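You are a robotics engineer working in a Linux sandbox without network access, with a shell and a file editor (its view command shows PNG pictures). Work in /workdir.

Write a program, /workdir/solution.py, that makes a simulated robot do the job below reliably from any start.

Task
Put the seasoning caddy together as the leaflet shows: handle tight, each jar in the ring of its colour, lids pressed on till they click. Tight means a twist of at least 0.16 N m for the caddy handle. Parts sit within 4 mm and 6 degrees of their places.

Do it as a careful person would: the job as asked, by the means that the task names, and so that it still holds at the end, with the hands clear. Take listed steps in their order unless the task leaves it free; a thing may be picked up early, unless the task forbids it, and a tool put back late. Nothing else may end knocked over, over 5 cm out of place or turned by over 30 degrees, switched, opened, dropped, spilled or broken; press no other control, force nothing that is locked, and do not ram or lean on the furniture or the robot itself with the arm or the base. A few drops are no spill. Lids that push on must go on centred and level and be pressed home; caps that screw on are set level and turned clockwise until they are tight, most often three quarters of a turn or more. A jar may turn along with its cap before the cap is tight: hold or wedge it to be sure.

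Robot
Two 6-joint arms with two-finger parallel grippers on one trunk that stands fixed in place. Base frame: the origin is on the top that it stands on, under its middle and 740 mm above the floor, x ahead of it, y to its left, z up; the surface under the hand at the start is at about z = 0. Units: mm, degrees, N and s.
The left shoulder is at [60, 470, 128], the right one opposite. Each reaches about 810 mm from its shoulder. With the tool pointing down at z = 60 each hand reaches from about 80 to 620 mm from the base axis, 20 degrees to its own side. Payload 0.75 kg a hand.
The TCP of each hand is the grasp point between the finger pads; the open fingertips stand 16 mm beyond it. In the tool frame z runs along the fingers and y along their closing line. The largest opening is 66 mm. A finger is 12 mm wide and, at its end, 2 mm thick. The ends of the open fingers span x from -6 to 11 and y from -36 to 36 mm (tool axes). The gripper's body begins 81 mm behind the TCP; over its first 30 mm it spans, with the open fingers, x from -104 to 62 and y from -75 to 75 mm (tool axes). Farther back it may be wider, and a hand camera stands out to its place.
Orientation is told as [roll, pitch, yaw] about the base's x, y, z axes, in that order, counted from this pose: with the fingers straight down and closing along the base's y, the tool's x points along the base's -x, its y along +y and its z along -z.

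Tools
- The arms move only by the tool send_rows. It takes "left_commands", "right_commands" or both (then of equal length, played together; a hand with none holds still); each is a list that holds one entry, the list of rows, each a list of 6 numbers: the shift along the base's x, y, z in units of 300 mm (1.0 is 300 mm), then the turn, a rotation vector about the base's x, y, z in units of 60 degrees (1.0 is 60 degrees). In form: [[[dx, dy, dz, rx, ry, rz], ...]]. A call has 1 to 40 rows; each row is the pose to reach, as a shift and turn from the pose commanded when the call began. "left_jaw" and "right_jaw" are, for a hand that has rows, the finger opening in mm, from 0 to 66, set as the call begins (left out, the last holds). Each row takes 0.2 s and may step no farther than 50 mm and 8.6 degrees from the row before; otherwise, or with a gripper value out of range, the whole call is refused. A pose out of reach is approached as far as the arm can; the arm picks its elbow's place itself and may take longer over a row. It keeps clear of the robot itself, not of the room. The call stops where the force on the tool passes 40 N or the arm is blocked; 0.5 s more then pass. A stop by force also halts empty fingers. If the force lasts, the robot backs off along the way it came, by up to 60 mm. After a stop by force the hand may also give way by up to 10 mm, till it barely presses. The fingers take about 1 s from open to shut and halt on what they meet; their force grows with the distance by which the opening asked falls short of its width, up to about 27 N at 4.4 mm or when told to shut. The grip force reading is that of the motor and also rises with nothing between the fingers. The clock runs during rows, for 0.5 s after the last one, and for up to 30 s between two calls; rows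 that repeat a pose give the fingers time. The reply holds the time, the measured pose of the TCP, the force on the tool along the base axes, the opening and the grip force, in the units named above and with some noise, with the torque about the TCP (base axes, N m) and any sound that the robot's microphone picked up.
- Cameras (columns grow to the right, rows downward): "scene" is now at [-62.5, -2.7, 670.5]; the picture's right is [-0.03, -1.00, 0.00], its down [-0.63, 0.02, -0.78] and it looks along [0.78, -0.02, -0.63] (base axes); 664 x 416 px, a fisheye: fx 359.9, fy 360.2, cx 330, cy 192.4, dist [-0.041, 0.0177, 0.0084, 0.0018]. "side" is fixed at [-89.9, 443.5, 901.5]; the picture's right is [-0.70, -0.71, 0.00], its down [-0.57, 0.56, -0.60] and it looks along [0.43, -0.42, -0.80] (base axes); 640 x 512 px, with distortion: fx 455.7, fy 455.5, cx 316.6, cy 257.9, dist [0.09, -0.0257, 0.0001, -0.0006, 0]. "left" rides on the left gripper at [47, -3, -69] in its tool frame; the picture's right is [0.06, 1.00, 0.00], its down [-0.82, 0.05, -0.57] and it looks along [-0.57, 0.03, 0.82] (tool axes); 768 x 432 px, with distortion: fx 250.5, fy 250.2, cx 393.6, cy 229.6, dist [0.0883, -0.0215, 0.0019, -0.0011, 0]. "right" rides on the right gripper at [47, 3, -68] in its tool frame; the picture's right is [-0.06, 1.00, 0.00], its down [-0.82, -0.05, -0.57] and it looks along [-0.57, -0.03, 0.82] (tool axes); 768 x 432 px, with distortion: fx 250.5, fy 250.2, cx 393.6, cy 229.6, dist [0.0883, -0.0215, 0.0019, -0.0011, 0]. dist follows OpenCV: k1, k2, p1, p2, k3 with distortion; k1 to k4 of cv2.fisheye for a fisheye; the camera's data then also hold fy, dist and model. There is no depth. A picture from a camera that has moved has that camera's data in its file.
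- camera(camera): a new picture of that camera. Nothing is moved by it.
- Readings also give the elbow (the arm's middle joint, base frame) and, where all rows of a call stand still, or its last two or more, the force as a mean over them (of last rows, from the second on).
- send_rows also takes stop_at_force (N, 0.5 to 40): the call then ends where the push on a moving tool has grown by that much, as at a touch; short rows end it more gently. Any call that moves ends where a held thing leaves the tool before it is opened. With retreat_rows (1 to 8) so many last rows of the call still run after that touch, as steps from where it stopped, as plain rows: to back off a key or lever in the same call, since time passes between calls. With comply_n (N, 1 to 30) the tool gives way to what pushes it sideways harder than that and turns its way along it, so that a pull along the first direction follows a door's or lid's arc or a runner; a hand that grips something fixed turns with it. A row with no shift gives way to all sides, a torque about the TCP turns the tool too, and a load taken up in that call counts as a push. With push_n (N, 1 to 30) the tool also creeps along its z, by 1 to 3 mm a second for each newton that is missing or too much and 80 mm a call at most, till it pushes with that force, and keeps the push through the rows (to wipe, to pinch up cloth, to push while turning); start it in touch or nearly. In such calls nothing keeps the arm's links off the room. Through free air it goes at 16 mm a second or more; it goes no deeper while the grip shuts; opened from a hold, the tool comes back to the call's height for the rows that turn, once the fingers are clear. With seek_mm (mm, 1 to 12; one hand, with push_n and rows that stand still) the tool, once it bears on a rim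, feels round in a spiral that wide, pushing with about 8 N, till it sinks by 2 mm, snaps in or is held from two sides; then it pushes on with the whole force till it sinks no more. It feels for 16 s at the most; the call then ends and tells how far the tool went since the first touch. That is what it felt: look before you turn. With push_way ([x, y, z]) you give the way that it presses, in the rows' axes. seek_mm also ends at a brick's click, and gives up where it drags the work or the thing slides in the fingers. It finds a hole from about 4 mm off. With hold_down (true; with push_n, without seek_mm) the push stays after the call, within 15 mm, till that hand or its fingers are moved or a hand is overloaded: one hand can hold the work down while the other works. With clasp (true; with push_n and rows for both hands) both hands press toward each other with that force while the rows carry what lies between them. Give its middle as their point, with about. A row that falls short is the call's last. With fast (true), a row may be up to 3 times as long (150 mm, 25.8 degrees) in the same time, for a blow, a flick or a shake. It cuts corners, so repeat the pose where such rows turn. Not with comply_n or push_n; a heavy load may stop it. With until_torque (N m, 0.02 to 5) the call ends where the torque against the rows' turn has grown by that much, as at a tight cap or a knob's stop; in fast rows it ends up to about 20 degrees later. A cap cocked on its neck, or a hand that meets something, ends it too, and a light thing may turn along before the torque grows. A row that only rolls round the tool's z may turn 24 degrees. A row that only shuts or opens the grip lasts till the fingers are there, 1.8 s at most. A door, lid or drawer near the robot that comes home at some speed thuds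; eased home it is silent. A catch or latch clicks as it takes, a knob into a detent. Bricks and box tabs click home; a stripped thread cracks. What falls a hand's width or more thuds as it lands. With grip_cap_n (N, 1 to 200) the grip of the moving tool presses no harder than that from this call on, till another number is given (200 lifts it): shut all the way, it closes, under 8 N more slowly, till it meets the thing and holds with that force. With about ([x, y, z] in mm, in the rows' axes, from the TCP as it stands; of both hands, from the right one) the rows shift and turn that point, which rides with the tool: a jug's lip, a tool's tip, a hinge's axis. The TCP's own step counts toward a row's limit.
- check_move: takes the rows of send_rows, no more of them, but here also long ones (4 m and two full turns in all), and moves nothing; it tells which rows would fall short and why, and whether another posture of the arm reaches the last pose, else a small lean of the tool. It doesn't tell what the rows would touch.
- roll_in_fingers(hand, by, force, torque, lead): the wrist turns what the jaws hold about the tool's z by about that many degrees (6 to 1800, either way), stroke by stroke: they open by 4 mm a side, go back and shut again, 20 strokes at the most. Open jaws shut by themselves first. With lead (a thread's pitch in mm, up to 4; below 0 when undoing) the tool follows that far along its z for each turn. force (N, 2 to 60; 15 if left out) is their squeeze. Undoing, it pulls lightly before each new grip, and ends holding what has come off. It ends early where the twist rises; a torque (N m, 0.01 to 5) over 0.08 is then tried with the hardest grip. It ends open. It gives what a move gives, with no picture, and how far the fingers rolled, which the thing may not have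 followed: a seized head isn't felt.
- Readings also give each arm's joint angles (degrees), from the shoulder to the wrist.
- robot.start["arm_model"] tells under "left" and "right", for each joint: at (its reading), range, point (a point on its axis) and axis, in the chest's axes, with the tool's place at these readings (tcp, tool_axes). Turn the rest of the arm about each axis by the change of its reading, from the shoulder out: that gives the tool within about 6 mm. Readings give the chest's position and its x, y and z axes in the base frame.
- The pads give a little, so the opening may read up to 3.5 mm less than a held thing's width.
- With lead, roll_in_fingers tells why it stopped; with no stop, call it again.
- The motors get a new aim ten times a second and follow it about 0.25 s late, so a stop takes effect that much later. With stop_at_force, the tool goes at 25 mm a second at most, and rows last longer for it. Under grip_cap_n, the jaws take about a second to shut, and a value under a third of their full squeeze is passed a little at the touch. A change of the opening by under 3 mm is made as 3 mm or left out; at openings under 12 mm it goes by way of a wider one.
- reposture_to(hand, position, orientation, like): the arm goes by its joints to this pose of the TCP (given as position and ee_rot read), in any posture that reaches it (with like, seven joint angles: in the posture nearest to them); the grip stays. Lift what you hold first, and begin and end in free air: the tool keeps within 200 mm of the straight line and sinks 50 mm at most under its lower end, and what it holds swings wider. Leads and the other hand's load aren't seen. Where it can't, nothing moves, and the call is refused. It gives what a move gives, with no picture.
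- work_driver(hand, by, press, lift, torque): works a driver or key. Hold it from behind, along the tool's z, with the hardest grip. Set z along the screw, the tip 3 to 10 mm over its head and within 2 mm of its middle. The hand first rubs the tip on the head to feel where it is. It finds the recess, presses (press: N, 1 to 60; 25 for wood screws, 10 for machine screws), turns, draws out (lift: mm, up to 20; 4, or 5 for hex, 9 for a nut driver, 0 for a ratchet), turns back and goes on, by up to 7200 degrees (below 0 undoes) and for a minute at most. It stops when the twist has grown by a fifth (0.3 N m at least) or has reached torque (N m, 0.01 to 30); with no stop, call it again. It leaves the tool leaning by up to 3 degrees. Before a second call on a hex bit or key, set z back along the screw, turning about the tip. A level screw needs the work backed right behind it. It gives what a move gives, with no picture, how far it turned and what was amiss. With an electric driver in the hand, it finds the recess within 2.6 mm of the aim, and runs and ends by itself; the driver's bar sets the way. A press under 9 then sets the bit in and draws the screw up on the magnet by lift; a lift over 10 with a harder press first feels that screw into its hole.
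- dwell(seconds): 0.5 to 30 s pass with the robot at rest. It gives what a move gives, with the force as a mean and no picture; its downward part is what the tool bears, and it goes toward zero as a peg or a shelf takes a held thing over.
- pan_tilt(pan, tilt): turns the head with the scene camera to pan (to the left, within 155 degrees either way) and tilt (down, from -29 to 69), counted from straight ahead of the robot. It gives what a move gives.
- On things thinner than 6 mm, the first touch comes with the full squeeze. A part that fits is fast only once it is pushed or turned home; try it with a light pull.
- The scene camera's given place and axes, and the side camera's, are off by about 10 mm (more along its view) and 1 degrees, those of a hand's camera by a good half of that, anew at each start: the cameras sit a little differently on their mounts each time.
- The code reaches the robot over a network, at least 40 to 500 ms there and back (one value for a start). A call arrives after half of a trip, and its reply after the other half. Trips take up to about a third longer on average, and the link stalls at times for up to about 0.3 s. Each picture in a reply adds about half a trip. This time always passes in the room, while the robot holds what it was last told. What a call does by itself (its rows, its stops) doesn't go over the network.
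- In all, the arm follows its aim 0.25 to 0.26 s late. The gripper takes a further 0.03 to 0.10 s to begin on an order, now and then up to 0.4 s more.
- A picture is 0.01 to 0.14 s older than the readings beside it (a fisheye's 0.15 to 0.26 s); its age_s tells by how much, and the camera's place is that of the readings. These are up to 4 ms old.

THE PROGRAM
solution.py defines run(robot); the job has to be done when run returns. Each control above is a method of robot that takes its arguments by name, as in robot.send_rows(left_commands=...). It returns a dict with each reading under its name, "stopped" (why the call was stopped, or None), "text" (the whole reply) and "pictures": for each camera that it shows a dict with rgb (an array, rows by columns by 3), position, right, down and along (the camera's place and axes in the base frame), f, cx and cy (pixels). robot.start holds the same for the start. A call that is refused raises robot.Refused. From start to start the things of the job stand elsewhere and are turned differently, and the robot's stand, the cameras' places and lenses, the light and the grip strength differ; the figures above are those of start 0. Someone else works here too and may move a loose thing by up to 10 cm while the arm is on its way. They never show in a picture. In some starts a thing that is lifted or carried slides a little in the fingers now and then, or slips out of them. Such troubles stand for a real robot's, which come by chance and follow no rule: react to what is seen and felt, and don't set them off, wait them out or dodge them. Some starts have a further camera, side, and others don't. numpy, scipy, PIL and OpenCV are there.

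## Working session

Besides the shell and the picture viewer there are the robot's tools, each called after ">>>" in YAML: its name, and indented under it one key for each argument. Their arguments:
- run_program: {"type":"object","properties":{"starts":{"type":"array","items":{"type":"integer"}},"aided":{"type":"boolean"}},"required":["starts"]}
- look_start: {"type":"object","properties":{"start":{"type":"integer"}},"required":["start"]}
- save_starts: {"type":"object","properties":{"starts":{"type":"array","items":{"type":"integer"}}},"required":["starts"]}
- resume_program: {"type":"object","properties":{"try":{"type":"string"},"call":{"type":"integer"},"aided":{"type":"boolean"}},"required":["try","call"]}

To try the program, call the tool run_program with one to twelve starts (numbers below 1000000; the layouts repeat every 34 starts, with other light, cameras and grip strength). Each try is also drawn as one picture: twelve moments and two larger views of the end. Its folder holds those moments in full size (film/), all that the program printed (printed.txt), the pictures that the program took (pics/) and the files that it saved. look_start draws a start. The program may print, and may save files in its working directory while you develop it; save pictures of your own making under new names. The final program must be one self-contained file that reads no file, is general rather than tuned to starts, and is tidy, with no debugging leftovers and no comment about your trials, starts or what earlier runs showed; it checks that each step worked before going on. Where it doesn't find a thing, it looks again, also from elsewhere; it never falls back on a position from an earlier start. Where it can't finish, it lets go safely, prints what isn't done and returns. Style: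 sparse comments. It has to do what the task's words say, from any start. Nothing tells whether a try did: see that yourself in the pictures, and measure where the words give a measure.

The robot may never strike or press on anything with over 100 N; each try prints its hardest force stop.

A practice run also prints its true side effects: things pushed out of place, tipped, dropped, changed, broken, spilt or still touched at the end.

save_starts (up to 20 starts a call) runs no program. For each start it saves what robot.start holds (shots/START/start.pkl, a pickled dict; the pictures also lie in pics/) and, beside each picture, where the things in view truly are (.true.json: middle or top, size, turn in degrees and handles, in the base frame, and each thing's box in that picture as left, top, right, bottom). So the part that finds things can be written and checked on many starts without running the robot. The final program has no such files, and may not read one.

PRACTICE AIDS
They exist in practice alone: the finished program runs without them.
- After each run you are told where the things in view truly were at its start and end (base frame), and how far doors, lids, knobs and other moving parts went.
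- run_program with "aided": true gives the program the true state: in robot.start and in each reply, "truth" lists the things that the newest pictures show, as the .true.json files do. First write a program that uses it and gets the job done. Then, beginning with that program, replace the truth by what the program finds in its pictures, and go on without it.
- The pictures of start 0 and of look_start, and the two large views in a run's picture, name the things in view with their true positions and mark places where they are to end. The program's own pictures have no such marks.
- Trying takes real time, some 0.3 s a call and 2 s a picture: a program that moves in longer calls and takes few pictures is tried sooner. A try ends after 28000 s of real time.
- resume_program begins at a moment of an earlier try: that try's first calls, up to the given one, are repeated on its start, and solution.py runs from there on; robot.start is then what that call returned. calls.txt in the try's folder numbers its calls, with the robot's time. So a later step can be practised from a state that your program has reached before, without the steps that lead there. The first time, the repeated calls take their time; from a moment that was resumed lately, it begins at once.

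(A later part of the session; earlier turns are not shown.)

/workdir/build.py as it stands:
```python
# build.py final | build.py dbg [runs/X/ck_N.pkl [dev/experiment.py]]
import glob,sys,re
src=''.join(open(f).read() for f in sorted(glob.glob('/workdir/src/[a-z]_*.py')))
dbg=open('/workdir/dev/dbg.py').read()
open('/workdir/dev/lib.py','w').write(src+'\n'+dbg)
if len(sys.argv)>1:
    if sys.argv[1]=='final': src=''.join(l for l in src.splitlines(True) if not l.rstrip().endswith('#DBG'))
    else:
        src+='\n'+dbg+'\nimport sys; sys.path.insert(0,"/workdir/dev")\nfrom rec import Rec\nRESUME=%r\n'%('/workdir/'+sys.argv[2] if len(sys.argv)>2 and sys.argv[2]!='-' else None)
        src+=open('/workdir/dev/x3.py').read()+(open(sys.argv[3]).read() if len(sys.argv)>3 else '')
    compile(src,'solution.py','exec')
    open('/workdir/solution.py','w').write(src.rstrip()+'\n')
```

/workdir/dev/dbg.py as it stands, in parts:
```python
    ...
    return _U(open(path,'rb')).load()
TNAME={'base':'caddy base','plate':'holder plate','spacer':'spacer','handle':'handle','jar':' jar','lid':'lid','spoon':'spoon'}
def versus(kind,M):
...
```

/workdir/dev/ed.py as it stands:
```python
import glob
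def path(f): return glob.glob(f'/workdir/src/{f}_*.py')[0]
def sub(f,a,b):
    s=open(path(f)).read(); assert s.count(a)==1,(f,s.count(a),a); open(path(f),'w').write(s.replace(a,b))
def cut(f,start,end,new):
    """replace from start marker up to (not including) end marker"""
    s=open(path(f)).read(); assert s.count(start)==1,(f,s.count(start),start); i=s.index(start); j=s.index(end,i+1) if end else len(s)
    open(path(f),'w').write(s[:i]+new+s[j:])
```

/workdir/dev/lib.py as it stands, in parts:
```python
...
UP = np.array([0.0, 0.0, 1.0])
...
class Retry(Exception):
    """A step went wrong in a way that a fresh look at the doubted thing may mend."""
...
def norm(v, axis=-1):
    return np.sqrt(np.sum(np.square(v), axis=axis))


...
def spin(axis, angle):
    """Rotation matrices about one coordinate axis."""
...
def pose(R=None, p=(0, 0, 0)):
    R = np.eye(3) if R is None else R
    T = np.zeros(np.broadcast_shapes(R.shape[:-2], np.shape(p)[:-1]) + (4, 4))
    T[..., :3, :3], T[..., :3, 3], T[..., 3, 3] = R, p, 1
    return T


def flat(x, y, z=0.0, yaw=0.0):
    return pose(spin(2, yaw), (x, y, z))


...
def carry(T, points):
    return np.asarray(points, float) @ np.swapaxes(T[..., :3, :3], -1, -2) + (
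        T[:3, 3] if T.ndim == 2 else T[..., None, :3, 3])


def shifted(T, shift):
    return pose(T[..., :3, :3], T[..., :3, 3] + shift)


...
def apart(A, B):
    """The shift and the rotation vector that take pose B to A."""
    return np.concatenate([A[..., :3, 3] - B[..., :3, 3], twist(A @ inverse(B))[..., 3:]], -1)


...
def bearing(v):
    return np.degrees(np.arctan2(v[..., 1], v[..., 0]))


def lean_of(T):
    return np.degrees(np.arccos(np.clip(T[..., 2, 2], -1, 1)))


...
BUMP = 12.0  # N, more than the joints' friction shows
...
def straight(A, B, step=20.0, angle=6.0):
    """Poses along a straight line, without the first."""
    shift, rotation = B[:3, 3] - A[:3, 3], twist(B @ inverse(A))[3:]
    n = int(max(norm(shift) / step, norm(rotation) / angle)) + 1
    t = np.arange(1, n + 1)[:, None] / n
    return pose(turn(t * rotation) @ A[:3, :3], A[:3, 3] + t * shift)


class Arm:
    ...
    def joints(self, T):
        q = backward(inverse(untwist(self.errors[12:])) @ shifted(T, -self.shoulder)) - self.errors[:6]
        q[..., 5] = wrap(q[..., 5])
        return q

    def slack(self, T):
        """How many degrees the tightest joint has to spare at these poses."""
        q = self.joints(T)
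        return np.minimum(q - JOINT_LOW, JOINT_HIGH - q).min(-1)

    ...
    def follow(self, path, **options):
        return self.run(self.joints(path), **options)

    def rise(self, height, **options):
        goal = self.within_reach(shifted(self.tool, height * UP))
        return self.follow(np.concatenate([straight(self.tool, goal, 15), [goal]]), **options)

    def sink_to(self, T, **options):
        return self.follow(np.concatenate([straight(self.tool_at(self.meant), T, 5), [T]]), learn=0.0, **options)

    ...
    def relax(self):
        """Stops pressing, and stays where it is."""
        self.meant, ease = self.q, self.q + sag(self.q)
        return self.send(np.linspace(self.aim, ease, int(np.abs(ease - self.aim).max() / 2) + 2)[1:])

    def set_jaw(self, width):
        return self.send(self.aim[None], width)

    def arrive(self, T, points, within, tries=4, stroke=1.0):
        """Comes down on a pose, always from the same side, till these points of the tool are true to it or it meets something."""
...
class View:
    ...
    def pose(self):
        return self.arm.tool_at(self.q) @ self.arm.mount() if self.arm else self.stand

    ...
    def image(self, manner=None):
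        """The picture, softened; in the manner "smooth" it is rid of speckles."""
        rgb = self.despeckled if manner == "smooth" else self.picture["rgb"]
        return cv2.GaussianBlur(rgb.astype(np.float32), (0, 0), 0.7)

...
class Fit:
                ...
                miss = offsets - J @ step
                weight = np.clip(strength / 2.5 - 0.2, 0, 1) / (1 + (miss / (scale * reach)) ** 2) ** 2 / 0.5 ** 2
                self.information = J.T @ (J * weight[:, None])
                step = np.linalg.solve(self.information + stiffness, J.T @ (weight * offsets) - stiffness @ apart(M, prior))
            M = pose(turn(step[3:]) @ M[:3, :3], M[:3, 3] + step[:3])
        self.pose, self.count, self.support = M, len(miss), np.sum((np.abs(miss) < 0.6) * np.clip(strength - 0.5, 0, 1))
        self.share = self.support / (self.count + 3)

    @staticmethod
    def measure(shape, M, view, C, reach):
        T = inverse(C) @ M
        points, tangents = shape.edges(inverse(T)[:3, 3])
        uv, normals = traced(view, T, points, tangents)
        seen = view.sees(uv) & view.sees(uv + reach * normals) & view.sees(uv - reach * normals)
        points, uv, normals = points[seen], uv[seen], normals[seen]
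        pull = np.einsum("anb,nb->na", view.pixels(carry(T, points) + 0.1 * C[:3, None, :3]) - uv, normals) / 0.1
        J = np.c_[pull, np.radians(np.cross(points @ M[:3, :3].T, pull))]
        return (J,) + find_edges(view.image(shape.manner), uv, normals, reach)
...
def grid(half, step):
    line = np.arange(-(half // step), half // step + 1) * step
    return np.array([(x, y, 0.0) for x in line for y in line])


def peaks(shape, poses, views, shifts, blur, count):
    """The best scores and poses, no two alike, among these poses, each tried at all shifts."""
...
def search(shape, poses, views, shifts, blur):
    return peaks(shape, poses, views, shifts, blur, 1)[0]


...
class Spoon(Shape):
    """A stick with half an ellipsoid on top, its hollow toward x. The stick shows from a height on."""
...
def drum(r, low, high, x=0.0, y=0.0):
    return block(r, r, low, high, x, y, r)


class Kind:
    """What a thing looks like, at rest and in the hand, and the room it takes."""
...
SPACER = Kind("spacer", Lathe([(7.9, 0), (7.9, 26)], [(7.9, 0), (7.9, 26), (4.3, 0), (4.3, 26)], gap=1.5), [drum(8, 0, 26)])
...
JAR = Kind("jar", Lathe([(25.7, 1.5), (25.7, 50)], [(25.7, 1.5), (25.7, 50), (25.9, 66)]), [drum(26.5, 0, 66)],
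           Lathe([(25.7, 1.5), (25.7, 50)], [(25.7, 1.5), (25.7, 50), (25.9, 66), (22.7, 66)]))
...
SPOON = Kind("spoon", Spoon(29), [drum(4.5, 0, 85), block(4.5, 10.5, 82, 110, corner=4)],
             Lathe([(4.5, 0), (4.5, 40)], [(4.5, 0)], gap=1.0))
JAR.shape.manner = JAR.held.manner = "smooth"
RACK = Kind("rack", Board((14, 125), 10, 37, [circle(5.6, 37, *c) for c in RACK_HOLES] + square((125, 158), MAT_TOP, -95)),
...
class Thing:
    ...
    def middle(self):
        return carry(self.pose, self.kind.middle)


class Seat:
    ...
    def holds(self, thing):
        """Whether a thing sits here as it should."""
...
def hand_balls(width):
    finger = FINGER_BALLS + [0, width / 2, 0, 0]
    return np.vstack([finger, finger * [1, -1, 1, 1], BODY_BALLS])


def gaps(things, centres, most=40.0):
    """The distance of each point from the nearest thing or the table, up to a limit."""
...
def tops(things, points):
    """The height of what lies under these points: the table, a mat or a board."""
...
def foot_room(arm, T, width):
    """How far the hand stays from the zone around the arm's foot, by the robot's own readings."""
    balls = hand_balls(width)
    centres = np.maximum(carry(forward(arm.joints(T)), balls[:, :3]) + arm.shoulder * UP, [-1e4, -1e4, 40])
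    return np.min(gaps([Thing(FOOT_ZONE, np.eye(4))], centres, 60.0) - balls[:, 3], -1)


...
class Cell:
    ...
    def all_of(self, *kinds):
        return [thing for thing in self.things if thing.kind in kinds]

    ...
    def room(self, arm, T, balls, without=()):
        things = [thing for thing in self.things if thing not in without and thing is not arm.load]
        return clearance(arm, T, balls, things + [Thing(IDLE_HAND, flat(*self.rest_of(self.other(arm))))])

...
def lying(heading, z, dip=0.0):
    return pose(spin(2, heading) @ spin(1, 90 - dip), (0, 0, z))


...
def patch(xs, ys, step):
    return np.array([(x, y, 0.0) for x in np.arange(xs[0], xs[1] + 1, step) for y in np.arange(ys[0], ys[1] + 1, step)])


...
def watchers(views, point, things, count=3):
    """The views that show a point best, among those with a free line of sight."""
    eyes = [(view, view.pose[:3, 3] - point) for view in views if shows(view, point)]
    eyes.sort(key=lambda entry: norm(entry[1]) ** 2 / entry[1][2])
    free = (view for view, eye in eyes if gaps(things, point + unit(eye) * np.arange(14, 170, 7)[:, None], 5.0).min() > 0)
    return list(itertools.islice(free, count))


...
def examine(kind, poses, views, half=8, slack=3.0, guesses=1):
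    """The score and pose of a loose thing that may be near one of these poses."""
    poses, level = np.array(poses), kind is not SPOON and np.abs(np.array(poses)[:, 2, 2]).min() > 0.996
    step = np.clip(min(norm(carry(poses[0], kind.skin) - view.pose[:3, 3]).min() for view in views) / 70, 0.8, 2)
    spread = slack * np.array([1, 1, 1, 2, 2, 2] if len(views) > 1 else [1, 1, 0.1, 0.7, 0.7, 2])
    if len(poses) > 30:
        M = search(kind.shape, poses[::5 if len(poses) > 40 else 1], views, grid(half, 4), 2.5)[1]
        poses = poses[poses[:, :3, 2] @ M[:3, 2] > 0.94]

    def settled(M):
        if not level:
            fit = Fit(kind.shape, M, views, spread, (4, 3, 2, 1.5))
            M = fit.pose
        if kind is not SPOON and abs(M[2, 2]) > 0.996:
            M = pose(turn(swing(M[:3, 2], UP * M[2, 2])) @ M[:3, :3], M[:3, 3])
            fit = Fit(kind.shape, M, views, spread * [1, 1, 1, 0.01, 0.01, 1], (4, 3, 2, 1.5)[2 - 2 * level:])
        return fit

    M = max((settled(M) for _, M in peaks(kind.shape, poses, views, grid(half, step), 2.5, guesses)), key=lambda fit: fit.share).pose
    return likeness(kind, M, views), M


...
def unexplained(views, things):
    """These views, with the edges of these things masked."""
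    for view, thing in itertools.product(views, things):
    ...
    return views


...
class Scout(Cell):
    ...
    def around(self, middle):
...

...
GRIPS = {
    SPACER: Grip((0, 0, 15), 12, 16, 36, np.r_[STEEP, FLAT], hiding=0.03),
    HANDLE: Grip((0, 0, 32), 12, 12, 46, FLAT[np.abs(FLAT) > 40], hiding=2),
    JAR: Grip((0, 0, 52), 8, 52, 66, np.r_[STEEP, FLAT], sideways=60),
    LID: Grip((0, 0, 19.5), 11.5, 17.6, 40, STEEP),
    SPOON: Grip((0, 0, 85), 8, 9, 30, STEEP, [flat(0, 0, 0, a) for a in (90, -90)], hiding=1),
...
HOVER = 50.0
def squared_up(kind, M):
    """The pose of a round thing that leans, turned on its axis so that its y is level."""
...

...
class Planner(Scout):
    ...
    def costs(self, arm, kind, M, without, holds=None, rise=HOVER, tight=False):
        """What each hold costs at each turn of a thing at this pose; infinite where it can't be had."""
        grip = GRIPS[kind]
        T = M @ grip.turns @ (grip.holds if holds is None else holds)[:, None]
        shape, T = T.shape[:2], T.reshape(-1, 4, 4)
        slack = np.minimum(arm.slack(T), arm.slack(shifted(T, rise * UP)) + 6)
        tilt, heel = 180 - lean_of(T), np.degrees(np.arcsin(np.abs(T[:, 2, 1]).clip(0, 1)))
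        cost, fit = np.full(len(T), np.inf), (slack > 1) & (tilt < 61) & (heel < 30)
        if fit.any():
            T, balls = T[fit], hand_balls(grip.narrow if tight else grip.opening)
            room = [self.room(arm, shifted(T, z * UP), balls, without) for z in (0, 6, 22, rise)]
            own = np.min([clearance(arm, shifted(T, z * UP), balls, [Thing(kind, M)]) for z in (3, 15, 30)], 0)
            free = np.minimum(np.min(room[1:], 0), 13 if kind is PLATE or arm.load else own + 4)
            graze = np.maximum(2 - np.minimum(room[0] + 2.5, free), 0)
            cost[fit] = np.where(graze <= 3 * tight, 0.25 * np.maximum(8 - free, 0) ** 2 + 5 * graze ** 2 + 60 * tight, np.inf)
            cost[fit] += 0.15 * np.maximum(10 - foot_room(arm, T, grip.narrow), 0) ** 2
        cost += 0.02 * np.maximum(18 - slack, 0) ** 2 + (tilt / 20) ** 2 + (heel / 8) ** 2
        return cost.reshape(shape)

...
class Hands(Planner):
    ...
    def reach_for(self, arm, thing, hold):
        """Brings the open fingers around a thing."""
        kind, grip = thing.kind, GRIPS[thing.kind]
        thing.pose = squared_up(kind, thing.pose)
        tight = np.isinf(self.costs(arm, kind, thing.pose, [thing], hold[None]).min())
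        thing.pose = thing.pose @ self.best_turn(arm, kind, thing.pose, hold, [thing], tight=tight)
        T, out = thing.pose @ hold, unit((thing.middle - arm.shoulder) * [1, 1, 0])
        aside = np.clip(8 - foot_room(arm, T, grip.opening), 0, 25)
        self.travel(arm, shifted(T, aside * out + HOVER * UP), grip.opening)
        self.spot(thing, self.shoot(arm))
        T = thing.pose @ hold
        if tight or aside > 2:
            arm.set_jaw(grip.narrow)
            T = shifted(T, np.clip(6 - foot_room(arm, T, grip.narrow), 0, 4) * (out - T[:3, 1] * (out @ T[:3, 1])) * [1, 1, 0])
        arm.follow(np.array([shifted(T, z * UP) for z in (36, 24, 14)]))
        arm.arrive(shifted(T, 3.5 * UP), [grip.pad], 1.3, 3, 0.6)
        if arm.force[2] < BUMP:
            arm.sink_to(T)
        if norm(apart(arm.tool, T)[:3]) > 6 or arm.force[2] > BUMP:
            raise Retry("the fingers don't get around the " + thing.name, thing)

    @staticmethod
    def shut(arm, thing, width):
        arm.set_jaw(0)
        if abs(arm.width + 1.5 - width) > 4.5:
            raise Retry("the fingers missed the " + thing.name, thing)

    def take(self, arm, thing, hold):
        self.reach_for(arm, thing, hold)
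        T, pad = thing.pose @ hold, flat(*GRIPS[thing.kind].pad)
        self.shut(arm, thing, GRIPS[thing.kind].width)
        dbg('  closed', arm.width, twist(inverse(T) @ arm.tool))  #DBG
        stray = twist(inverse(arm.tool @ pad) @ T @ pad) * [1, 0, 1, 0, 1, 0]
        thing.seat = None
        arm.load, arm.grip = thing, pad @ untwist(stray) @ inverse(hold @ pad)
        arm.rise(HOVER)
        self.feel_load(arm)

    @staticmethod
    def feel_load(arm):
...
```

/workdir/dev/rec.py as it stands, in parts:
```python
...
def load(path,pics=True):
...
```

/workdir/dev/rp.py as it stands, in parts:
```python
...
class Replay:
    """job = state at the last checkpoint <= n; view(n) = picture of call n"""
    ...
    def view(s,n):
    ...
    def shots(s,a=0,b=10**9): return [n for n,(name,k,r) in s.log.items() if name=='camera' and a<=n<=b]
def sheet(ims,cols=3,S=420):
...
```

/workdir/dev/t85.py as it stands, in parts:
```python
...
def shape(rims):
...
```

```bash
cd /workdir && python3 - <<'E'
import sys,re; sys.path.insert(0,'dev')
from rec import load
for m,name,k,r in load('runs/045_start252',False):
    if m in (182,183,184,187,199,200,201,217,218,234,235,250,251,252,253,254,255) and name=='send_rows':
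        t=r['text']; print(m,k.get('left_jaw'),r['left_position'],r['left_ee_rot'],r['left_width'],[l[:330] for l in t.split('\n') if not re.match(r'(clock|left_|right_|chest|head)',l)])
E
sed -n '/^247 /,/^258 /p' runs/045_start252/out.txt | cut -c1-200|head -30
cat > dev/t125.py <<'E'
from rp import *
r=Replay('045_start250',194); j=r.job
th=[t for t in j.all_of(SPACER) if not t.done][0]; arm=j.arms[0]
print([(t.name,t.pose[:3,3].round()) for t in j.things if norm(t.pose[:2,3]-th.middle[:2])<330])
M=squared_up(SPACER,th.pose); g=GRIPS[SPACER]
for h in range(9,len(g.holds)):
    T=M@g.turns@g.holds[h]; tilt=180-lean_of(T); heel=np.degrees(np.arcsin(np.abs(T[:,2,1]).clip(0,1)))
    for i in np.where((heel<1)&(tilt<61))[0]:
        t=T[i:i+1]; b=hand_balls(36)
        print(h,i,tilt[i].round(),'slack',arm.slack(t).round(),arm.slack(shifted(t,50*UP)).round(),arm.joints(t).round(),'room',[j.room(arm,shifted(t,z*UP),b,[th]).round(1)[0] for z in (0,6,22,50)],'foot',foot_room(arm,t,24).round())
E
python3 dev/t125.py | sed 's/np.float64//g'
```

```text
182 24.0 [188.0, 429.3, 76.6] [-0.7, 21.4, -8.9] 23.5 ["left joints allow a turn about the tool's z of: [20.0, -20.0]"]
183 None [182.5, 431.2, 55.6] [-0.5, 21.5, -8.5] 23.5 ["left hand out of reach, approached as far as the arm can: row 2 (row 2: the arm would meet the robot's body; short by 8.0 mm and 0.0 degrees)", "left joints allow a turn about the tool's z of: [0.0, 0.0]"]
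184 None [182.4, 431.3, 55.3] [-0.5, 21.6, -8.5] 23.5 ["left hand out of reach, approached as far as the arm can: row 1 (row 1: the arm would meet the robot's body; short by 24.0 mm and 1.0 degrees)", "left joints allow a turn about the tool's z of: [0.0, 0.0]"]
187 None [182.0, 431.5, 55.1] [-0.5, 21.6, -8.5] 23.5 ["left hand out of reach, approached as far as the arm can: row 1 (row 1: the arm would meet the robot's body; short by 8.0 mm and 1.0 degrees)", "left joints allow a turn about the tool's z of: [0.0, 0.0]"]
199 24.0 [188.6, 429.2, 73.0] [-0.1, 29.3, -8.9] 23.5 ["left joints allow a turn about the tool's z of: [20.0, -20.0]"]
200 None [183.9, 431.6, 59.0] [0.0, 29.2, -8.5] 23.5 ["left hand out of reach, approached as far as the arm can: row 2 (row 2: the arm would meet the robot's body; short by 11.0 mm and 0.0 degrees)", "left joints allow a turn about the tool's z of: [0.0, 0.0]"]
201 None [183.7, 431.7, 58.8] [0.0, 29.2, -8.5] 23.5 ["left hand out of reach, approached as far as the arm can: row 1 (row 1: the arm would meet the robot's body; short by 28.0 mm and 1.0 degrees)", "left joints allow a turn about the tool's z of: [0.0, 0.0]"]
217 None [183.2, 432.4, 56.8] [-0.6, 21.6, -9.0] 23.5 ["left hand out of reach, approached as far as the arm can: row 2 (row 2: the arm would meet the robot's body; short by 8.0 mm and 0.0 degrees)", "left joints allow a turn about the tool's z of: [0.0, 0.0]"]
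218 None [182.9, 432.8, 56.1] [-0.6, 21.6, -9.0] 23.5 ["left hand out of reach, approached as far as the arm can: row 1 (row 1: the arm would meet the robot's body; short by 26.0 mm and 1.0 degrees)", "left joints allow a turn about the tool's z of: [0.0, 0.0]"]
234 None [183.9, 431.1, 61.3] [0.2, 29.1, -8.5] 23.5 ["left hand out of reach, approached as far as the arm can: row 2 (row 2: the arm would meet the robot's body; short by 14.0 mm and 0.0 degrees)", "left joints allow a turn about the tool's z of: [0.0, 0.0]"]
235 None [183.8, 431.2, 61.3] [0.2, 29.1, -8.5] 23.5 ["left hand out of reach, approached as far as the arm can: row 1 (row 1: the arm would meet the robot's body; short by 31.0 mm and 1.0 degrees)", "left joints allow a turn about the tool's z of: [0.0, 0.0]"]
250 24.0 [188.4, 428.2, 74.8] [-0.6, 21.5, -9.3] 23.5 ["left joints allow a turn about the tool's z of: [30.0, -20.0]"]
251 None [183.8, 432.5, 39.7] [-0.8, 21.2, -8.8] 23.5 ["left joints allow a turn about the tool's z of: [10.0, -10.0]"]
252 None [183.6, 434.4, 26.6] [0.0, 21.3, -7.8] 23.5 ["left joints allow a turn about the tool's z of: [10.0, -10.0]"]
253 None [183.3, 434.1, 24.8] [-0.1, 21.4, -7.8] 23.5 ["left joints allow a turn about the tool's z of: [10.0, -10.0]"]
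254 0.0 [183.1, 434.1, 24.5] [-0.1, 21.4, -7.8] 14.4 ["left joints allow a turn about the tool's z of: [10.0, -20.0]"]
255 None [183.4, 433.7, 75.6] [-0.6, 21.2, -8.6] 14.4 ["left joints allow a turn about the tool's z of: [170.0, -170.0]"]
247 found spacer None 0.92 [171 440 14.3] 0.00
247 plan spacer [171 440 14.3] 0.00 left hold 1 cost 42.43 38.03 0.00 to [216 49.7 16.7] 0.00 True
249   spot spacer 0.88 [-0.1 0.3 0.1 0 0 0] T[-3.0 0.5 1.4] tilt 0/0
252     arrive [0.3 1.2 -1.6] 1.27
254   closed 14.40 [-3.4 0.8 -1.1 0 0 -0.5]
257   load 14.40 0.64 36 [0.4 0.1 0.1 0 -0.3 0.1] 0.70 43 [-0.5 0.4 -1.1 -0.7 -7.6 -1.1]  T[-4.4 0 1.3] tilt 0/0
257   caddy 0.70 61 [-0.1 0.1 0.6 -0.1 0 -0.2] 0.70 61 [-0.2 0.1 0.6 -0.1 0 -0.2] T[-4.6 -0.3 -0.7] tilt 0/0 yaw -0.3
258     arrive [2.2 2.0 0.4] 3.00
[("arm's foot", array([ 60., 470.,   0.])), ('plate', array([341., 199.,  36.])), ('mat', array([342., 234.,  -0.])), ('handle', array([524., 429.,   2.])), ('spacer', array([198., 385.,   8.]))]
9 12 0.0 slack [20.] [26.] [[-27. -20. 154.  -0.  48. 132.]] room [(-5.1), (-0.2), (15.7), (23.5)] foot [-2.]
9 24 0.0 slack [20.] [26.] [[-27. -19. 154.  -0.  48. -47.]] room [(-4.2), (-0.1), (15.9), (25.0)] foot [-1.]
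10 12 8.0 slack [23.] [26.] [[-21. -15. 151.  -7.  52. 143.]] room [(-4.9), (-0.7), (15.3), (25.0)] foot [6.]
10 24 7.0 slack [17.] [23.] [[-34. -23. 157.   9.  44. -62.]] room [(-4.5), (-0.0), (13.6), (16.3)] foot [-9.]
11 12 15.0 slack [16.] [19.] [[-16. -10. 147. -11.  57. 151.]] room [(-5.1), (-1.2), (14.8), (25.0)] foot [15.]
11 24 15.0 slack [14.] [20.] [[-44. -25. 160.  21.  43. -79.]] room [(-6.8), (-3.5), (5.9), (5.9)] foot [-15.]
12 12 23.0 slack [11.] [14.] [[-12.  -5. 144. -14.  63. 156.]] room [(-5.0), (-1.6), (14.4), (25.0)] foot [20.]
12 24 22.0 slack [12.] [18.] [[-54. -25. 162.  33.  44. -99.]] room [(-14.2), (-11.2), (-3.2), (-3.2)] foot [-20.]
13 12 30.0 slack [7.] [10.] [[ -9.   1. 140. -16.  68. 160.]] room [(-4.6), (-2.0), (14.0), (25.0)] foot [20.]
13 24 30.0 slack [10.] [16.] [[ -65.  -23.  164.   44.   48. -119.]] room [(-19.6), (-19.2), (-10.6), (-10.6)] foot [-25.]
14 12 38.0 slack [3.] [7.] [[ -6.   7. 137. -17.  74. 164.]] room [(-4.5), (-2.2), (13.8), (25.0)] foot [20.]
14 24 37.0 slack [9.] [14.] [[ -75.  -18.  165.   51.   53. -135.]] room [(-24.1), (-24.1), (-16.3), (-16.3)] foot [-32.]
15 12 45.0 slack [1.] [4.] [[ -5.  12. 133. -18.  79. 166.]] room [(-5.3), (-2.4), (13.6), (25.0)] foot [20.]
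15 24 45.0 slack [9.] [13.] [[ -84.  -10.  165.   55.   57. -150.]] room [(-27.6), (-27.6), (-20.2), (-20.2)] foot [-36.]
16 12 53.0 slack [-1.] [2.] [[ -3.  18. 130. -19.  84. 168.]] room [(-6.0), (-2.5), (13.5), (25.0)] foot [20.]
16 24 52.0 slack [5.] [12.] [[ -92.   -1.  165.   57.   62. -162.]] room [(-33.7), (-30.3), (-27.1), (-22.6)] foot [-38.]
17 0 53.0 slack [38.] [29.] [[ -3.  19. 130. -19.  84. -12.]] room [(-22.4), (-16.4), (-0.4), (25.0)] foot [2.]
17 36 52.0 slack [9.] [12.] [[-93.   1. 165.  57.  61.  16.]] room [(-38.5), (-32.5), (-31.7), (-23.4)] foot [-39.]
18 0 45.0 slack [41.] [34.] [[ -4.  14. 133. -18.  79. -14.]] room [(-5.3), (-1.7), (14.3), (25.0)] foot [2.]
18 36 45.0 slack [9.] [12.] [[-86.  -8. 165.  55.  57.  28.]] room [(-29.5), (-29.5), (-22.5), (-21.5)] foot [-38.]
19 0 38.0 slack [38.] [38.] [[ -6.   8. 136. -17.  73. -16.]] room [(-5.0), (-1.6), (14.4), (25.0)] foot [17.]
19 36 37.0 slack [9.] [14.] [[-77. -16. 165.  51.  52.  42.]] room [(-26.5), (-26.5), (-18.3), (-18.3)] foot [-35.]
20 0 30.0 slack [34.] [38.] [[ -8.   2. 140. -16.  68. -19.]] room [(-5.1), (-1.5), (14.5), (25.0)] foot [20.]
20 36 30.0 slack [10.] [15.] [[-67. -22. 164.  44.  48.  59.]] room [(-22.5), (-22.2), (-13.4), (-13.4)] foot [-28.]
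21 0 23.0 slack [31.] [35.] [[-11.  -3. 143. -14.  63. -23.]] room [(-5.4), (-1.2), (14.8), (25.0)] foot [20.]
21 36 22.0 slack [11.] [17.] [[-56. -25. 163.  33.  44.  78.]] room [(-17.6), (-15.0), (-6.7), (-6.7)] foot [-23.]
22 0 15.0 slack [27.] [32.] [[-15.  -9. 147. -11.  57. -29.]] room [(-5.4), (-0.9), (15.1), (25.0)] foot [19.]
22 36 15.0 slack [14.] [20.] [[-46. -25. 160.  21.  43.  98.]] room [(-10.9), (-7.2), (0.5), (1.8)] foot [-17.]
23 0 8.0 slack [24.] [29.] [[-20. -14. 150.  -6.  52. -36.]] room [(-5.3), (-0.6), (15.4), (25.0)] foot [11.]
23 36 7.0 slack [16.] [22.] [[-36. -23. 158.   9.  44. 116.]] room [(-5.5), (-0.0), (6.9), (11.7)] foot [-12.]
24 0 0.0 slack [21.] [26.] [[-26. -19. 153.  -0.  47. -46.]] room [(-5.1), (-0.2), (15.8), (25.0)] foot [2.]
24 36 0.0 slack [19.] [25.] [[-28. -20. 155.  -0.  48. 131.]] room [(-5.1), (-0.1), (13.1), (22.8)] foot [-5.]
```

```bash
cd /workdir && cat > dev/e45.py <<'E'
from ed import *
sub('j','np.where(graze <= 3 * tight,','np.where((graze <= 6 * tight) & (free > -1),')
cut('j','''        T = thing.pose @ hold
        if tight or aside > 2:''','''    @staticmethod
    def shut(''','''        T = thing.pose @ hold
        out = (out - T[:3, 1] * (out @ T[:3, 1])) * [1, 1, 0]
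        if tight or aside > 2:
            arm.set_jaw(grip.narrow)
            T = shifted(T, np.clip(6 - foot_room(arm, T, grip.narrow), 0, 4) * out)
        way = np.array([shifted(T, z * UP + min(aside, z / 2.5) * out) for z in (36, 24, 14)])
        arm.follow(way)
        arm.arrive(shifted(T, 3.5 * UP), [grip.pad], 1.3, 3, 0.6)
        if arm.force[2] < BUMP:
            arm.sink_to(T)
        if arm.force[2] > BUMP:
            arm.relax()
        if norm(apart(arm.tool, T)[:3]) > 7:
            raise Retry("the fingers don't get around the " + thing.name, thing)
        return min(aside, 15) * out

''')
sub('j','"""Brings the open fingers around a thing."""','"""Brings the open fingers around a thing; gives the way aside that keeps them off the arm\'s foot."""')
sub('j','''        self.reach_for(arm, thing, hold)
        T, pad''','''        aside = self.reach_for(arm, thing, hold)
        T, pad''')
sub('j','''        arm.rise(HOVER)
        self.feel_load(arm)
''','''        if norm(aside) > 2 and thing.kind is SPACER:
            arm.follow(straight(arm.tool, shifted(arm.tool, aside + 30 * UP), 10))
        arm.rise(HOVER)
        self.feel_load(arm)
''')
sub('j','''        way = np.array([shifted(T, z * UP + min(aside, z / 2.5) * out) for z in (36, 24, 14)])
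        arm.follow(way)
''','''        arm.follow(np.array([shifted(T, z * UP + min(aside, z / 2.5) * out) for z in (36, 24, 14)]))
''')
E
cd dev && python3 e45.py && cd .. && python3 build.py && cat > dev/t126.py <<'E'
from rp import *
import re,pickle
ims=[];D=[]
for s in (240,241,243,245,246,247,249,252,256,258,261):
    run=f'045_start{s}'; r=Replay(run); L=open(f'runs/{run}/out.txt').read().split('\n')
    drops=[(int(l.split()[0]),l) for l in L if ' DROP ' in l or ' LOOKED' in l]
    for (a,l),(b,_) in zip(drops[::2],drops[1::2]):
        p=np.array(re.findall(r'-?[\d.]+',l.split('[')[1]),float); ns=r.shots(a,b); T={}
        for n in ns:
            t=r.log[n][2]['truth']; t=t['things'] if isinstance(t,dict) else t
            for x in t:
                if x['name'].endswith('spoon'): T[tuple(np.round(np.array(x['centre'])/4))]=x
        D.append((run,a,b,ns,p,list(T.values())))
        print(s,a,len(ns),p,[(x['centre'],x['tilt'],x['yaw']) for x in T.values() if not(x['tilt']<3 and abs(x['centre'][2]-65)<1 and x['centre'][0]>400)])
pickle.dump(D,open('/tmp/drops.pkl','wb')); print(x)
E
python3 dev/t126.py | sed 's/\.0\b//g'
```

```text
240 621 3 [ 374.  -454.    85.2] [([375, -449, 65], 1, -90)]
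240 638 3 [ 395.  -366.    85.4] [([423, -309, 65], 4, -88), ([339, -244, 12], 98, 123), ([375, -449, 65], 0, -90)]
240 655 3 [ 411.  -372.    85.3] [([423, -309, 65], 4, -88), ([412, -370, 93], 0, -87), ([339, -244, 12], 98, 123), ([375, -449, 65], 0, -90)]
240 671 3 [ 293. -225.  126.] [([261, -266, 19], 96, -24), ([412, -370, 93], 0, -87), ([339, -244, 12], 98, 122), ([375, -449, 65], 0, -90)]
241 572 3 [ 338.  -157.    83.1] [([338, -154, 65], 0, -92)]
241 588 3 [ 420.  -307.    59.1] [([338, -154, 65], 0, -92)]
243 589 3 [ 388. -471.   85.] [([334, -467, 15], 90, -79)]
243 605 3 [ 426.  -450.    85.2] [([367, -492, 15], 90, -37), ([332, -466, 15], 90, -77)]
243 621 3 [ 405.  -330.    84.4] [([338, -344, 15], 90, -64), ([367, -492, 15], 90, -37), ([332, -466, 15], 90, -77)]
243 638 3 [ 290. -198.  126.] [([327, -240, 5], 90, -88), ([337, -344, 15], 90, -64), ([366, -492, 15], 90, -36), ([331, -467, 15], 90, -77)]
245 568 3 [306.  -52.2  54.7] [([317, -123, 15], 88, -155)]
245 587 3 [ 433. -309.   60.] [([317, -123, 15], 88, -155)]
245 603 3 [ 428.  -232.    85.8] [([497, -271, 5], 90, 158), ([317, -123, 15], 88, -155)]
245 619 3 [ 392. -131.   84.] [([350, -91, 5], 90, -99), ([497, -271, 5], 90, 158), ([313, -125, 15], 90, -150)]
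246 624 3 [ 372.  -209.    85.2] [([313, -232, 15], 90, 104)]
246 667 3 [ 421. -178.   58.] [([327, -93, 15], 90, 102), ([313, -232, 15], 90, 104)]
247 608 3 [ 329.  -179.    85.4] [([335, -180, 65], 0, -84)]
247 624 3 [ 385. -107.  128.] [([352, -143, 5], 90, 91), ([335, -180, 65], 0, -84)]
247 641 3 [ 433.  -283.    59.6] [([352, -143, 5], 90, 91), ([335, -180, 65], 0, -84)]
247 659 3 [ 326. -108.  126.] [([332, -108, 105], 1, -84), ([352, -143, 5], 90, 91), ([334, -181, 65], 0, -84)]
249 613 3 [ 395.  -358.    84.2] [([422, -350, 65], 4, -85), ([407, -358, 64], 14, -90)]
249 630 3 [ 364.  -138.    85.3] [([326, -178, 15], 90, -47), ([370, -423, 15], 90, -145)]
249 646 3 [ 410.  -263.    85.5] [([358, -316, 15], 90, -10), ([325, -178, 15], 90, -47), ([369, -423, 15], 90, -145)]
249 663 3 [193.  -43.3  55.6] [([194, 20, 55], 90, -10), ([358, -316, 15], 90, -10), ([325, -178, 15], 90, -47), ([369, -423, 15], 90, -145)]
252 687 3 [ 363. -295.   85.] [([367, -297, 65], 0, -89)]
252 704 3 [ 406. -307.   85.] [([412, -305, 93], 0, -90), ([367, -297, 65], 0, -89)]
252 720 3 [331.  -85.2 125. ] [([342, -153, 38], 63, 5), ([476, -301, 5], 90, -168), ([367, -297, 65], 0, -89)]
252 736 3 [218.  -37.3  54.6] [([124, -63, 5], 90, 68), ([342, -153, 38], 63, 5), ([476, -301, 5], 90, -168), ([366, -297, 65], 0, -89)]
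256 568 3 [ 391.  -366.    83.8] [([335, -369, 15], 90, -75)]
256 585 3 [ 398.  -207.    87.6] [([398, -209, 65], 0, -90), ([335, -369, 15], 90, -75)]
256 601 3 [ 419.  -278.    59.3] [([398, -209, 65], 0, -90), ([335, -369, 15], 90, -75)]
256 619 3 [ 415.  -206.    85.8] [([488, -254, 5], 90, -169), ([342, -212, 15], 90, -87), ([335, -369, 15], 90, -75)]
258 628 3 [ 402.  -419.    85.2] [([404, -418, 93], 1, -91)]
258 666 3 [ 287. -132.  124.] [([288, -132, 55], 0, -90), ([314, -101, 55], 90, -87), ([404, -418, 93], 0, -91)]
261 579 3 [ 308. -190.   85.] [([305, -121, 5], 90, -109)]
261 595 3 [352.  -84.6  85.7] [([355, -85, 105], 1, -92), ([305, -121, 5], 90, -109)]
261 612 3 [327.  -94.2  86.8] [([392, -153, 15], 79, -6), ([355, -86, 105], 0, -92), ([304, -122, 5], 90, -109)]
261 631 3 [215.  -41.8 128. ] [([58, 33, 5], 90, -163), ([392, -153, 15], 79, -6), ([355, -86, 105], 0, -92), ([304, -122, 5], 90, -109)]
{'name': 'jar lid', 'centre': [218, 38, 91], 'size': [53, 53, 26], 'yaw': 164, 'tilt': 0, 'foot_top_z': [78, 104]}
```

```bash
cd /workdir && cat > dev/t127.py <<'E'
from rp import *
ims=[]
for s,a in ((240,671),(243,638),(245,619),(249,663),(252,736),(261,631)):
    r=Replay(f'045_start{s}'); n=r.shots(a,a+9)[0]; ims.append(r.view(n).picture['rgb'][:330,:,::-1])
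sheet(ims,2,768)
E
python3 dev/t127.py
```

```text
(no output)
```

View /workdir/view/a.png

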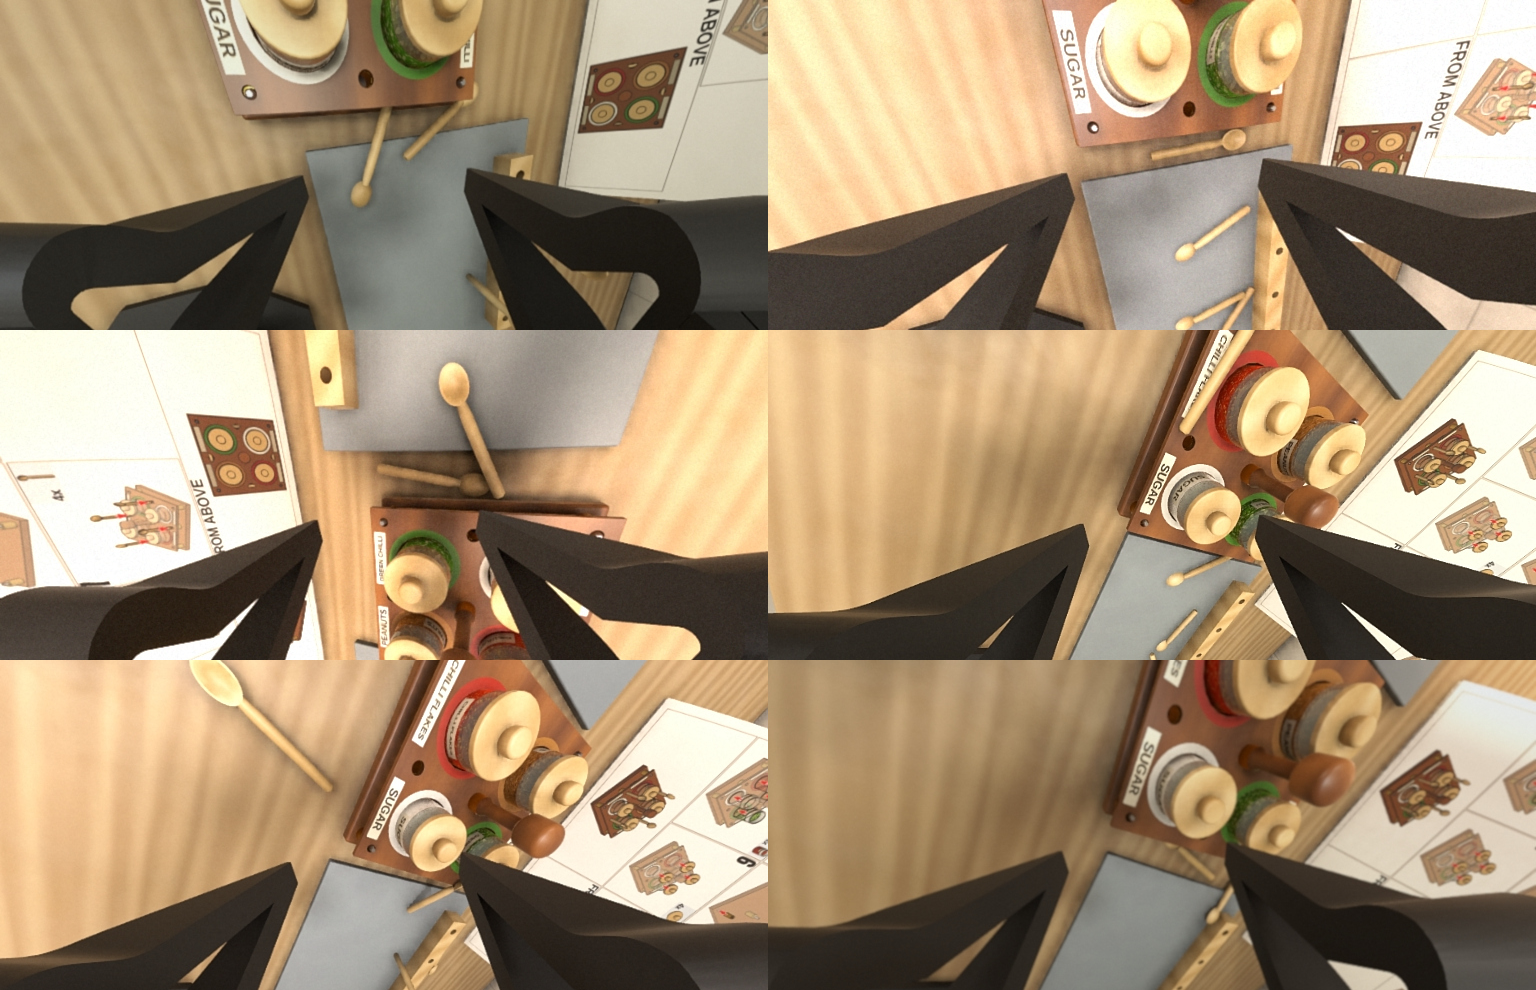

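```bash
cd /workdir && cat > dev/e46.py <<'E'
from ed import *
sub('d','''JAR.shape.manner =''','''FALLEN = Kind("fallen spoon", Spoon(0), [drum(4.5, 0, 85), drum(10.5, 84, 110)], SPOON.held)
JAR.shape.manner =''')
s=open(path('h')).read().rstrip()+'''


def fallen_spoons(views, xs, ys, things):
    """Scores and poses of what may be spoons that are in no hole, the likeliest first."""
    def tried(spot, poses, best):
        levels = np.unique(tops(things, spot + grid(40, 20)))
        return search(FALLEN.shape, poses, best, np.vstack([grid(20, 4) + spot + z * UP for z in levels]), 2.5)

    near = [(spot, watchers(views, spot + (tops(things, spot) + 20) * UP, things, 4)) for spot in patch(xs, ys, 44)]
    unexplained(views, things)
    poses = [lying(a, 4.5) @ flat(0, 0, -55) for a in range(0, 360, 10)]
    tries = [(*tried(spot, some, best), best) for spot, best in near if best for some in (poses, [np.eye(4), flat(0, 0, 0, 90)])]
    taken, found = [], []
    for _, M, best in sorted(tries, key=lambda t: -t[0]):
        if len(found) < 10 and all(norm(carry(M, FALLEN.middle) - middle) > 20 for middle in taken):
            taken.append(carry(M, FALLEN.middle))
            found.append((*examine_fallen(M, best), _))
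    return sorted(found, key=lambda t: -t[0])


def examine_fallen(M, views):
    """The score and pose of a spoon that lies, leans or stands near a pose."""
    if lean_of(M) < 20:
        return examine(FALLEN, M @ pose(spin(2, np.arange(0, 360, 30))), views, 6, guesses=2)
    nods = [lying(bearing(M[:3, 2]) + a, 0, dip) @ flat(0, 0, -55) for a in (-4, 0, 4, 176, 180, 184) for dip in range(-30, 31, 6)]
    shifts = np.vstack([grid(9, 3) + z * UP for z in range(-8, 25, 4)]) + carry(M, FALLEN.middle)
    return max((examine(FALLEN, [guess, guess @ flat(0, 0, 0, 180)], views, 2)
                for _, guess in peaks(FALLEN.shape, nods, views, shifts, 2.5, 3)), key=lambda t: t[0])


'''
open(path('h'),'w').write(s)
sub('h','level = np.array(poses), kind is not SPOON and','level = np.array(poses), kind not in (SPOON, FALLEN) and')
sub('h','if kind is not SPOON and abs(M[2, 2]) > 0.996:','if kind not in (SPOON, FALLEN) and abs(M[2, 2]) > 0.996:')
E
cd dev && python3 e46.py && cd .. && sed -i "s/'spoon':'spoon'}/'spoon':'spoon','fallen spoon':'spoon'}/" dev/dbg.py && python3 build.py && cat > dev/t128.py <<'E'
from rp import *
import pickle,time
D=pickle.load(open('/tmp/drops.pkl','rb')); last=None; out=[]
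for i,(run,a,b,ns,p,T) in enumerate(D):
    if i%2!=int(sys.argv[1]) : continue
    r=Replay(run); j=r.job
    views=[r.view(n) for n in ns]
    # offset of my frame to the truth
    t=r.log[ns[0]][2]['truth']; t=t['things'] if isinstance(t,dict) else t
    off=[carry(j.plate.pose,[0,0,0])[:2]-x['centre'][:2] for n in r.shots(a-60) for x in (lambda t:t['things'] if isinstance(t,dict) else t)(r.log[n][2]['truth']) if x['name'].endswith('holder plate')][-1]
    things=[t for t in j.things if t.kind is not SPOON]
    for x in T:
        if x['tilt']<6 and abs(x['centre'][2]-65)<1 and gaps([j.rack],np.array([np.r_[x['centre'][:2]+off,30]]))[0]<0: things.append(Thing(SPOON,flat(*x['centre'][:2]+off,10,180)))
    t0=time.time(); F=fallen_spoons(views,*j.around(p),things)
    C=np.array([np.r_[off,0]+x['centre'] for x in T]); s=''
    for sc,M,s0 in F[:5]:
        d=norm(C-carry(M,[0,0,55])); k=d.argmin()
        s+=f" {sc:.2f}/{s0:.2f}"+(f"[{k}:{d[k]:.0f} {lean_of(M):.0f}/{T[k]['tilt']}]" if d[k]<25 else '')
    want=[k for k,x in enumerate(T) if np.abs(C[k,:2]-p[:2]).max()<150 and not any(norm(t.middle-C[k])<5 for t in things)]
    print(run[-3:],a,f'{time.time()-t0:.0f}s',want,s,flush=True)
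E
(OMP_NUM_THREADS=1 python3 dev/t128.py 0 > /tmp/o0 & OMP_NUM_THREADS=1 python3 dev/t128.py 1 > /tmp/o1; wait); sort /tmp/o0 /tmp/o1
```

```text
240 621 4s [3]  0.41/0.30 0.38/0.31 0.35/0.29 0.33/0.31 0.30/0.32
240 638 5s [2, 3]  0.54/0.46[2:8 85/98] 0.52/0.39 0.37/0.44 0.33/0.34 0.32/0.37
240 655 5s [1, 2, 3]  0.52/0.50[2:16 84/98] 0.45/0.46 0.43/0.47 0.34/0.40 0.34/0.27
240 671 5s [0, 1, 2]  0.61/0.34[2:12 94/98] 0.51/0.48 0.51/0.38 0.40/0.35 0.35/0.35[0:23 93/96]
241 572 6s [3]  0.48/0.46 0.46/0.51 0.38/0.36 0.28/0.36 0.27/0.36
241 588 5s []  0.47/0.34[2:3 2/1] 0.44/0.49 0.39/0.32 0.33/0.31 0.33/0.32
243 589 6s [3]  0.34/0.19 0.32/0.16 0.30/0.27 0.27/0.15 0.26/0.17
243 605 6s [2, 3]  0.56/0.19[2:11 98/90] 0.50/0.25 0.40/0.25 0.36/0.22 0.36/0.25
243 621 5s [1, 3]  0.44/0.39 0.43/0.38 0.42/0.35 0.39/0.27 0.39/0.30
243 638 5s [0]  0.51/0.44[0:12 96/90] 0.40/0.38 0.32/0.36 0.31/0.34 0.28/0.38
245 568 4s [3]  0.63/0.35[3:2 88/88] 0.54/0.34 0.34/0.34 0.34/0.39 0.31/0.35
245 587 6s []  0.47/0.29 0.31/0.35 0.31/0.33 0.29/0.23 0.21/0.27
245 603 5s [1, 3]  0.50/0.45[3:24 90/88] 0.42/0.28[3:12 89/88] 0.38/0.33 0.34/0.37 0.34/0.32
245 619 6s [0, 1, 3]  0.67/0.39[3:3 96/90] 0.60/0.54[0:7 81/90] 0.53/0.43 0.53/0.57 0.49/0.51
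246 624 6s [3]  0.38/0.30 0.35/0.32 0.33/0.39 0.30/0.29 0.29/0.33
246 667 6s [2, 3]  0.58/0.46[2:13 78/90] 0.58/0.40[3:9 78/90] 0.50/0.41 0.48/0.44 0.20/0.32
247 608 6s [3]  0.38/0.43 0.38/0.42 0.33/0.35 0.33/0.42 0.32/0.30
247 624 6s [2, 3]  0.62/0.45[2:3 87/90] 0.43/0.39 0.35/0.42 0.29/0.35 0.27/0.35
247 641 6s [2, 3]  0.43/0.47[2:5 90/90] 0.38/0.32 0.38/0.34 0.34/0.37 0.33/0.31
247 659 7s [0, 2, 3]  0.48/0.32[2:3 82/90] 0.41/0.29 0.38/0.33 0.35/0.38 0.32/0.30
249 613 7s [3]  0.40/0.44 0.33/0.23 0.32/0.14 0.30/0.22 0.28/0.13
249 630 7s [2]  0.52/0.38[2:11 83/90] 0.51/0.53 0.38/0.41 0.37/0.40 0.34/0.39
249 646 6s [1, 2]  0.56/0.46[2:24 80/90] 0.49/0.43[2:10 89/90] 0.48/0.43[3:11 92/90] 0.46/0.43 0.43/0.48
249 663 5s [0, 2]  0.55/0.43 0.49/0.56[2:15 91/90] 0.46/0.41 0.43/0.45 0.42/0.42
252 687 6s [3]  0.31/0.28 0.30/0.36 0.30/0.41 0.28/0.27 0.26/0.28
252 704 6s [2, 3]  0.57/0.46 0.45/0.46 0.45/0.25 0.42/0.35 0.42/0.34
252 720 6s [1]  0.37/0.47 0.35/0.33[1:25 88/63] 0.30/0.30 0.27/0.31 0.25/0.33
252 736 6s [0, 1]  0.63/0.47[0:1 83/90] 0.53/0.45 0.46/0.42 0.46/0.44 0.44/0.40
256 568 6s [3]  0.63/0.17[3:6 84/90] 0.35/0.26 0.32/0.25 0.31/0.26 0.28/0.17
256 585 6s [2]  0.50/0.49 0.48/0.55 0.43/0.50 0.37/0.43 0.31/0.32
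256 601 5s [2, 3]  0.46/0.42[3:9 79/90] 0.39/0.34 0.36/0.40 0.33/0.37 0.32/0.39
256 619 6s [0, 2]  0.63/0.52[2:2 87/90] 0.54/0.57 0.51/0.39[0:17 108/90] 0.48/0.39 0.47/0.40
258 628 6s [3]  0.43/0.26 0.40/0.25 0.35/0.24 0.31/0.25 0.31/0.41
258 666 7s [1, 2]  0.60/0.58[2:1 90/90] 0.49/0.34 0.43/0.46 0.36/0.37 0.36/0.35
261 579 6s [3]  0.59/0.40[3:11 60/90] 0.49/0.47 0.43/0.46 0.43/0.43 0.34/0.36
261 595 5s [2, 3]  0.45/0.49 0.37/0.36[3:7 82/90] 0.36/0.40 0.34/0.46 0.31/0.36[0:18 1/0]
261 612 5s [1, 2, 3]  0.53/0.46[3:2 88/90] 0.50/0.54 0.39/0.34 0.33/0.39 0.30/0.41
261 631 5s [2, 3]  0.55/0.54 0.53/0.49 0.52/0.37[3:4 86/90] 0.52/0.46[0:17 91/90] 0.51/0.40[3:6 87/90]
```

```bash
cd /workdir && cat > dev/t127.py <<'E'
from rp import *
ims=[]
for s,a,k in ((240,671,0),(243,638,0),(245,619,0),(249,663,0),(252,736,0),(261,631,1),(247,659,0),(258,666,0)):
    r=Replay(f'045_start{s}'); n=r.shots(a,a+9)[k]; v=r.view(n); im=v.image()[:300]
    y=np.log(np.maximum(im[...,1]-im[...,2],0)+15); y=cv2.GaussianBlur(y,(0,0),1)
    ims.append(cv2.cvtColor(np.clip((y-2.6)*130,0,255).astype(np.uint8),8))
sheet(ims,2,768)
E
python3 dev/t127.py
```

```text
(no output)
```

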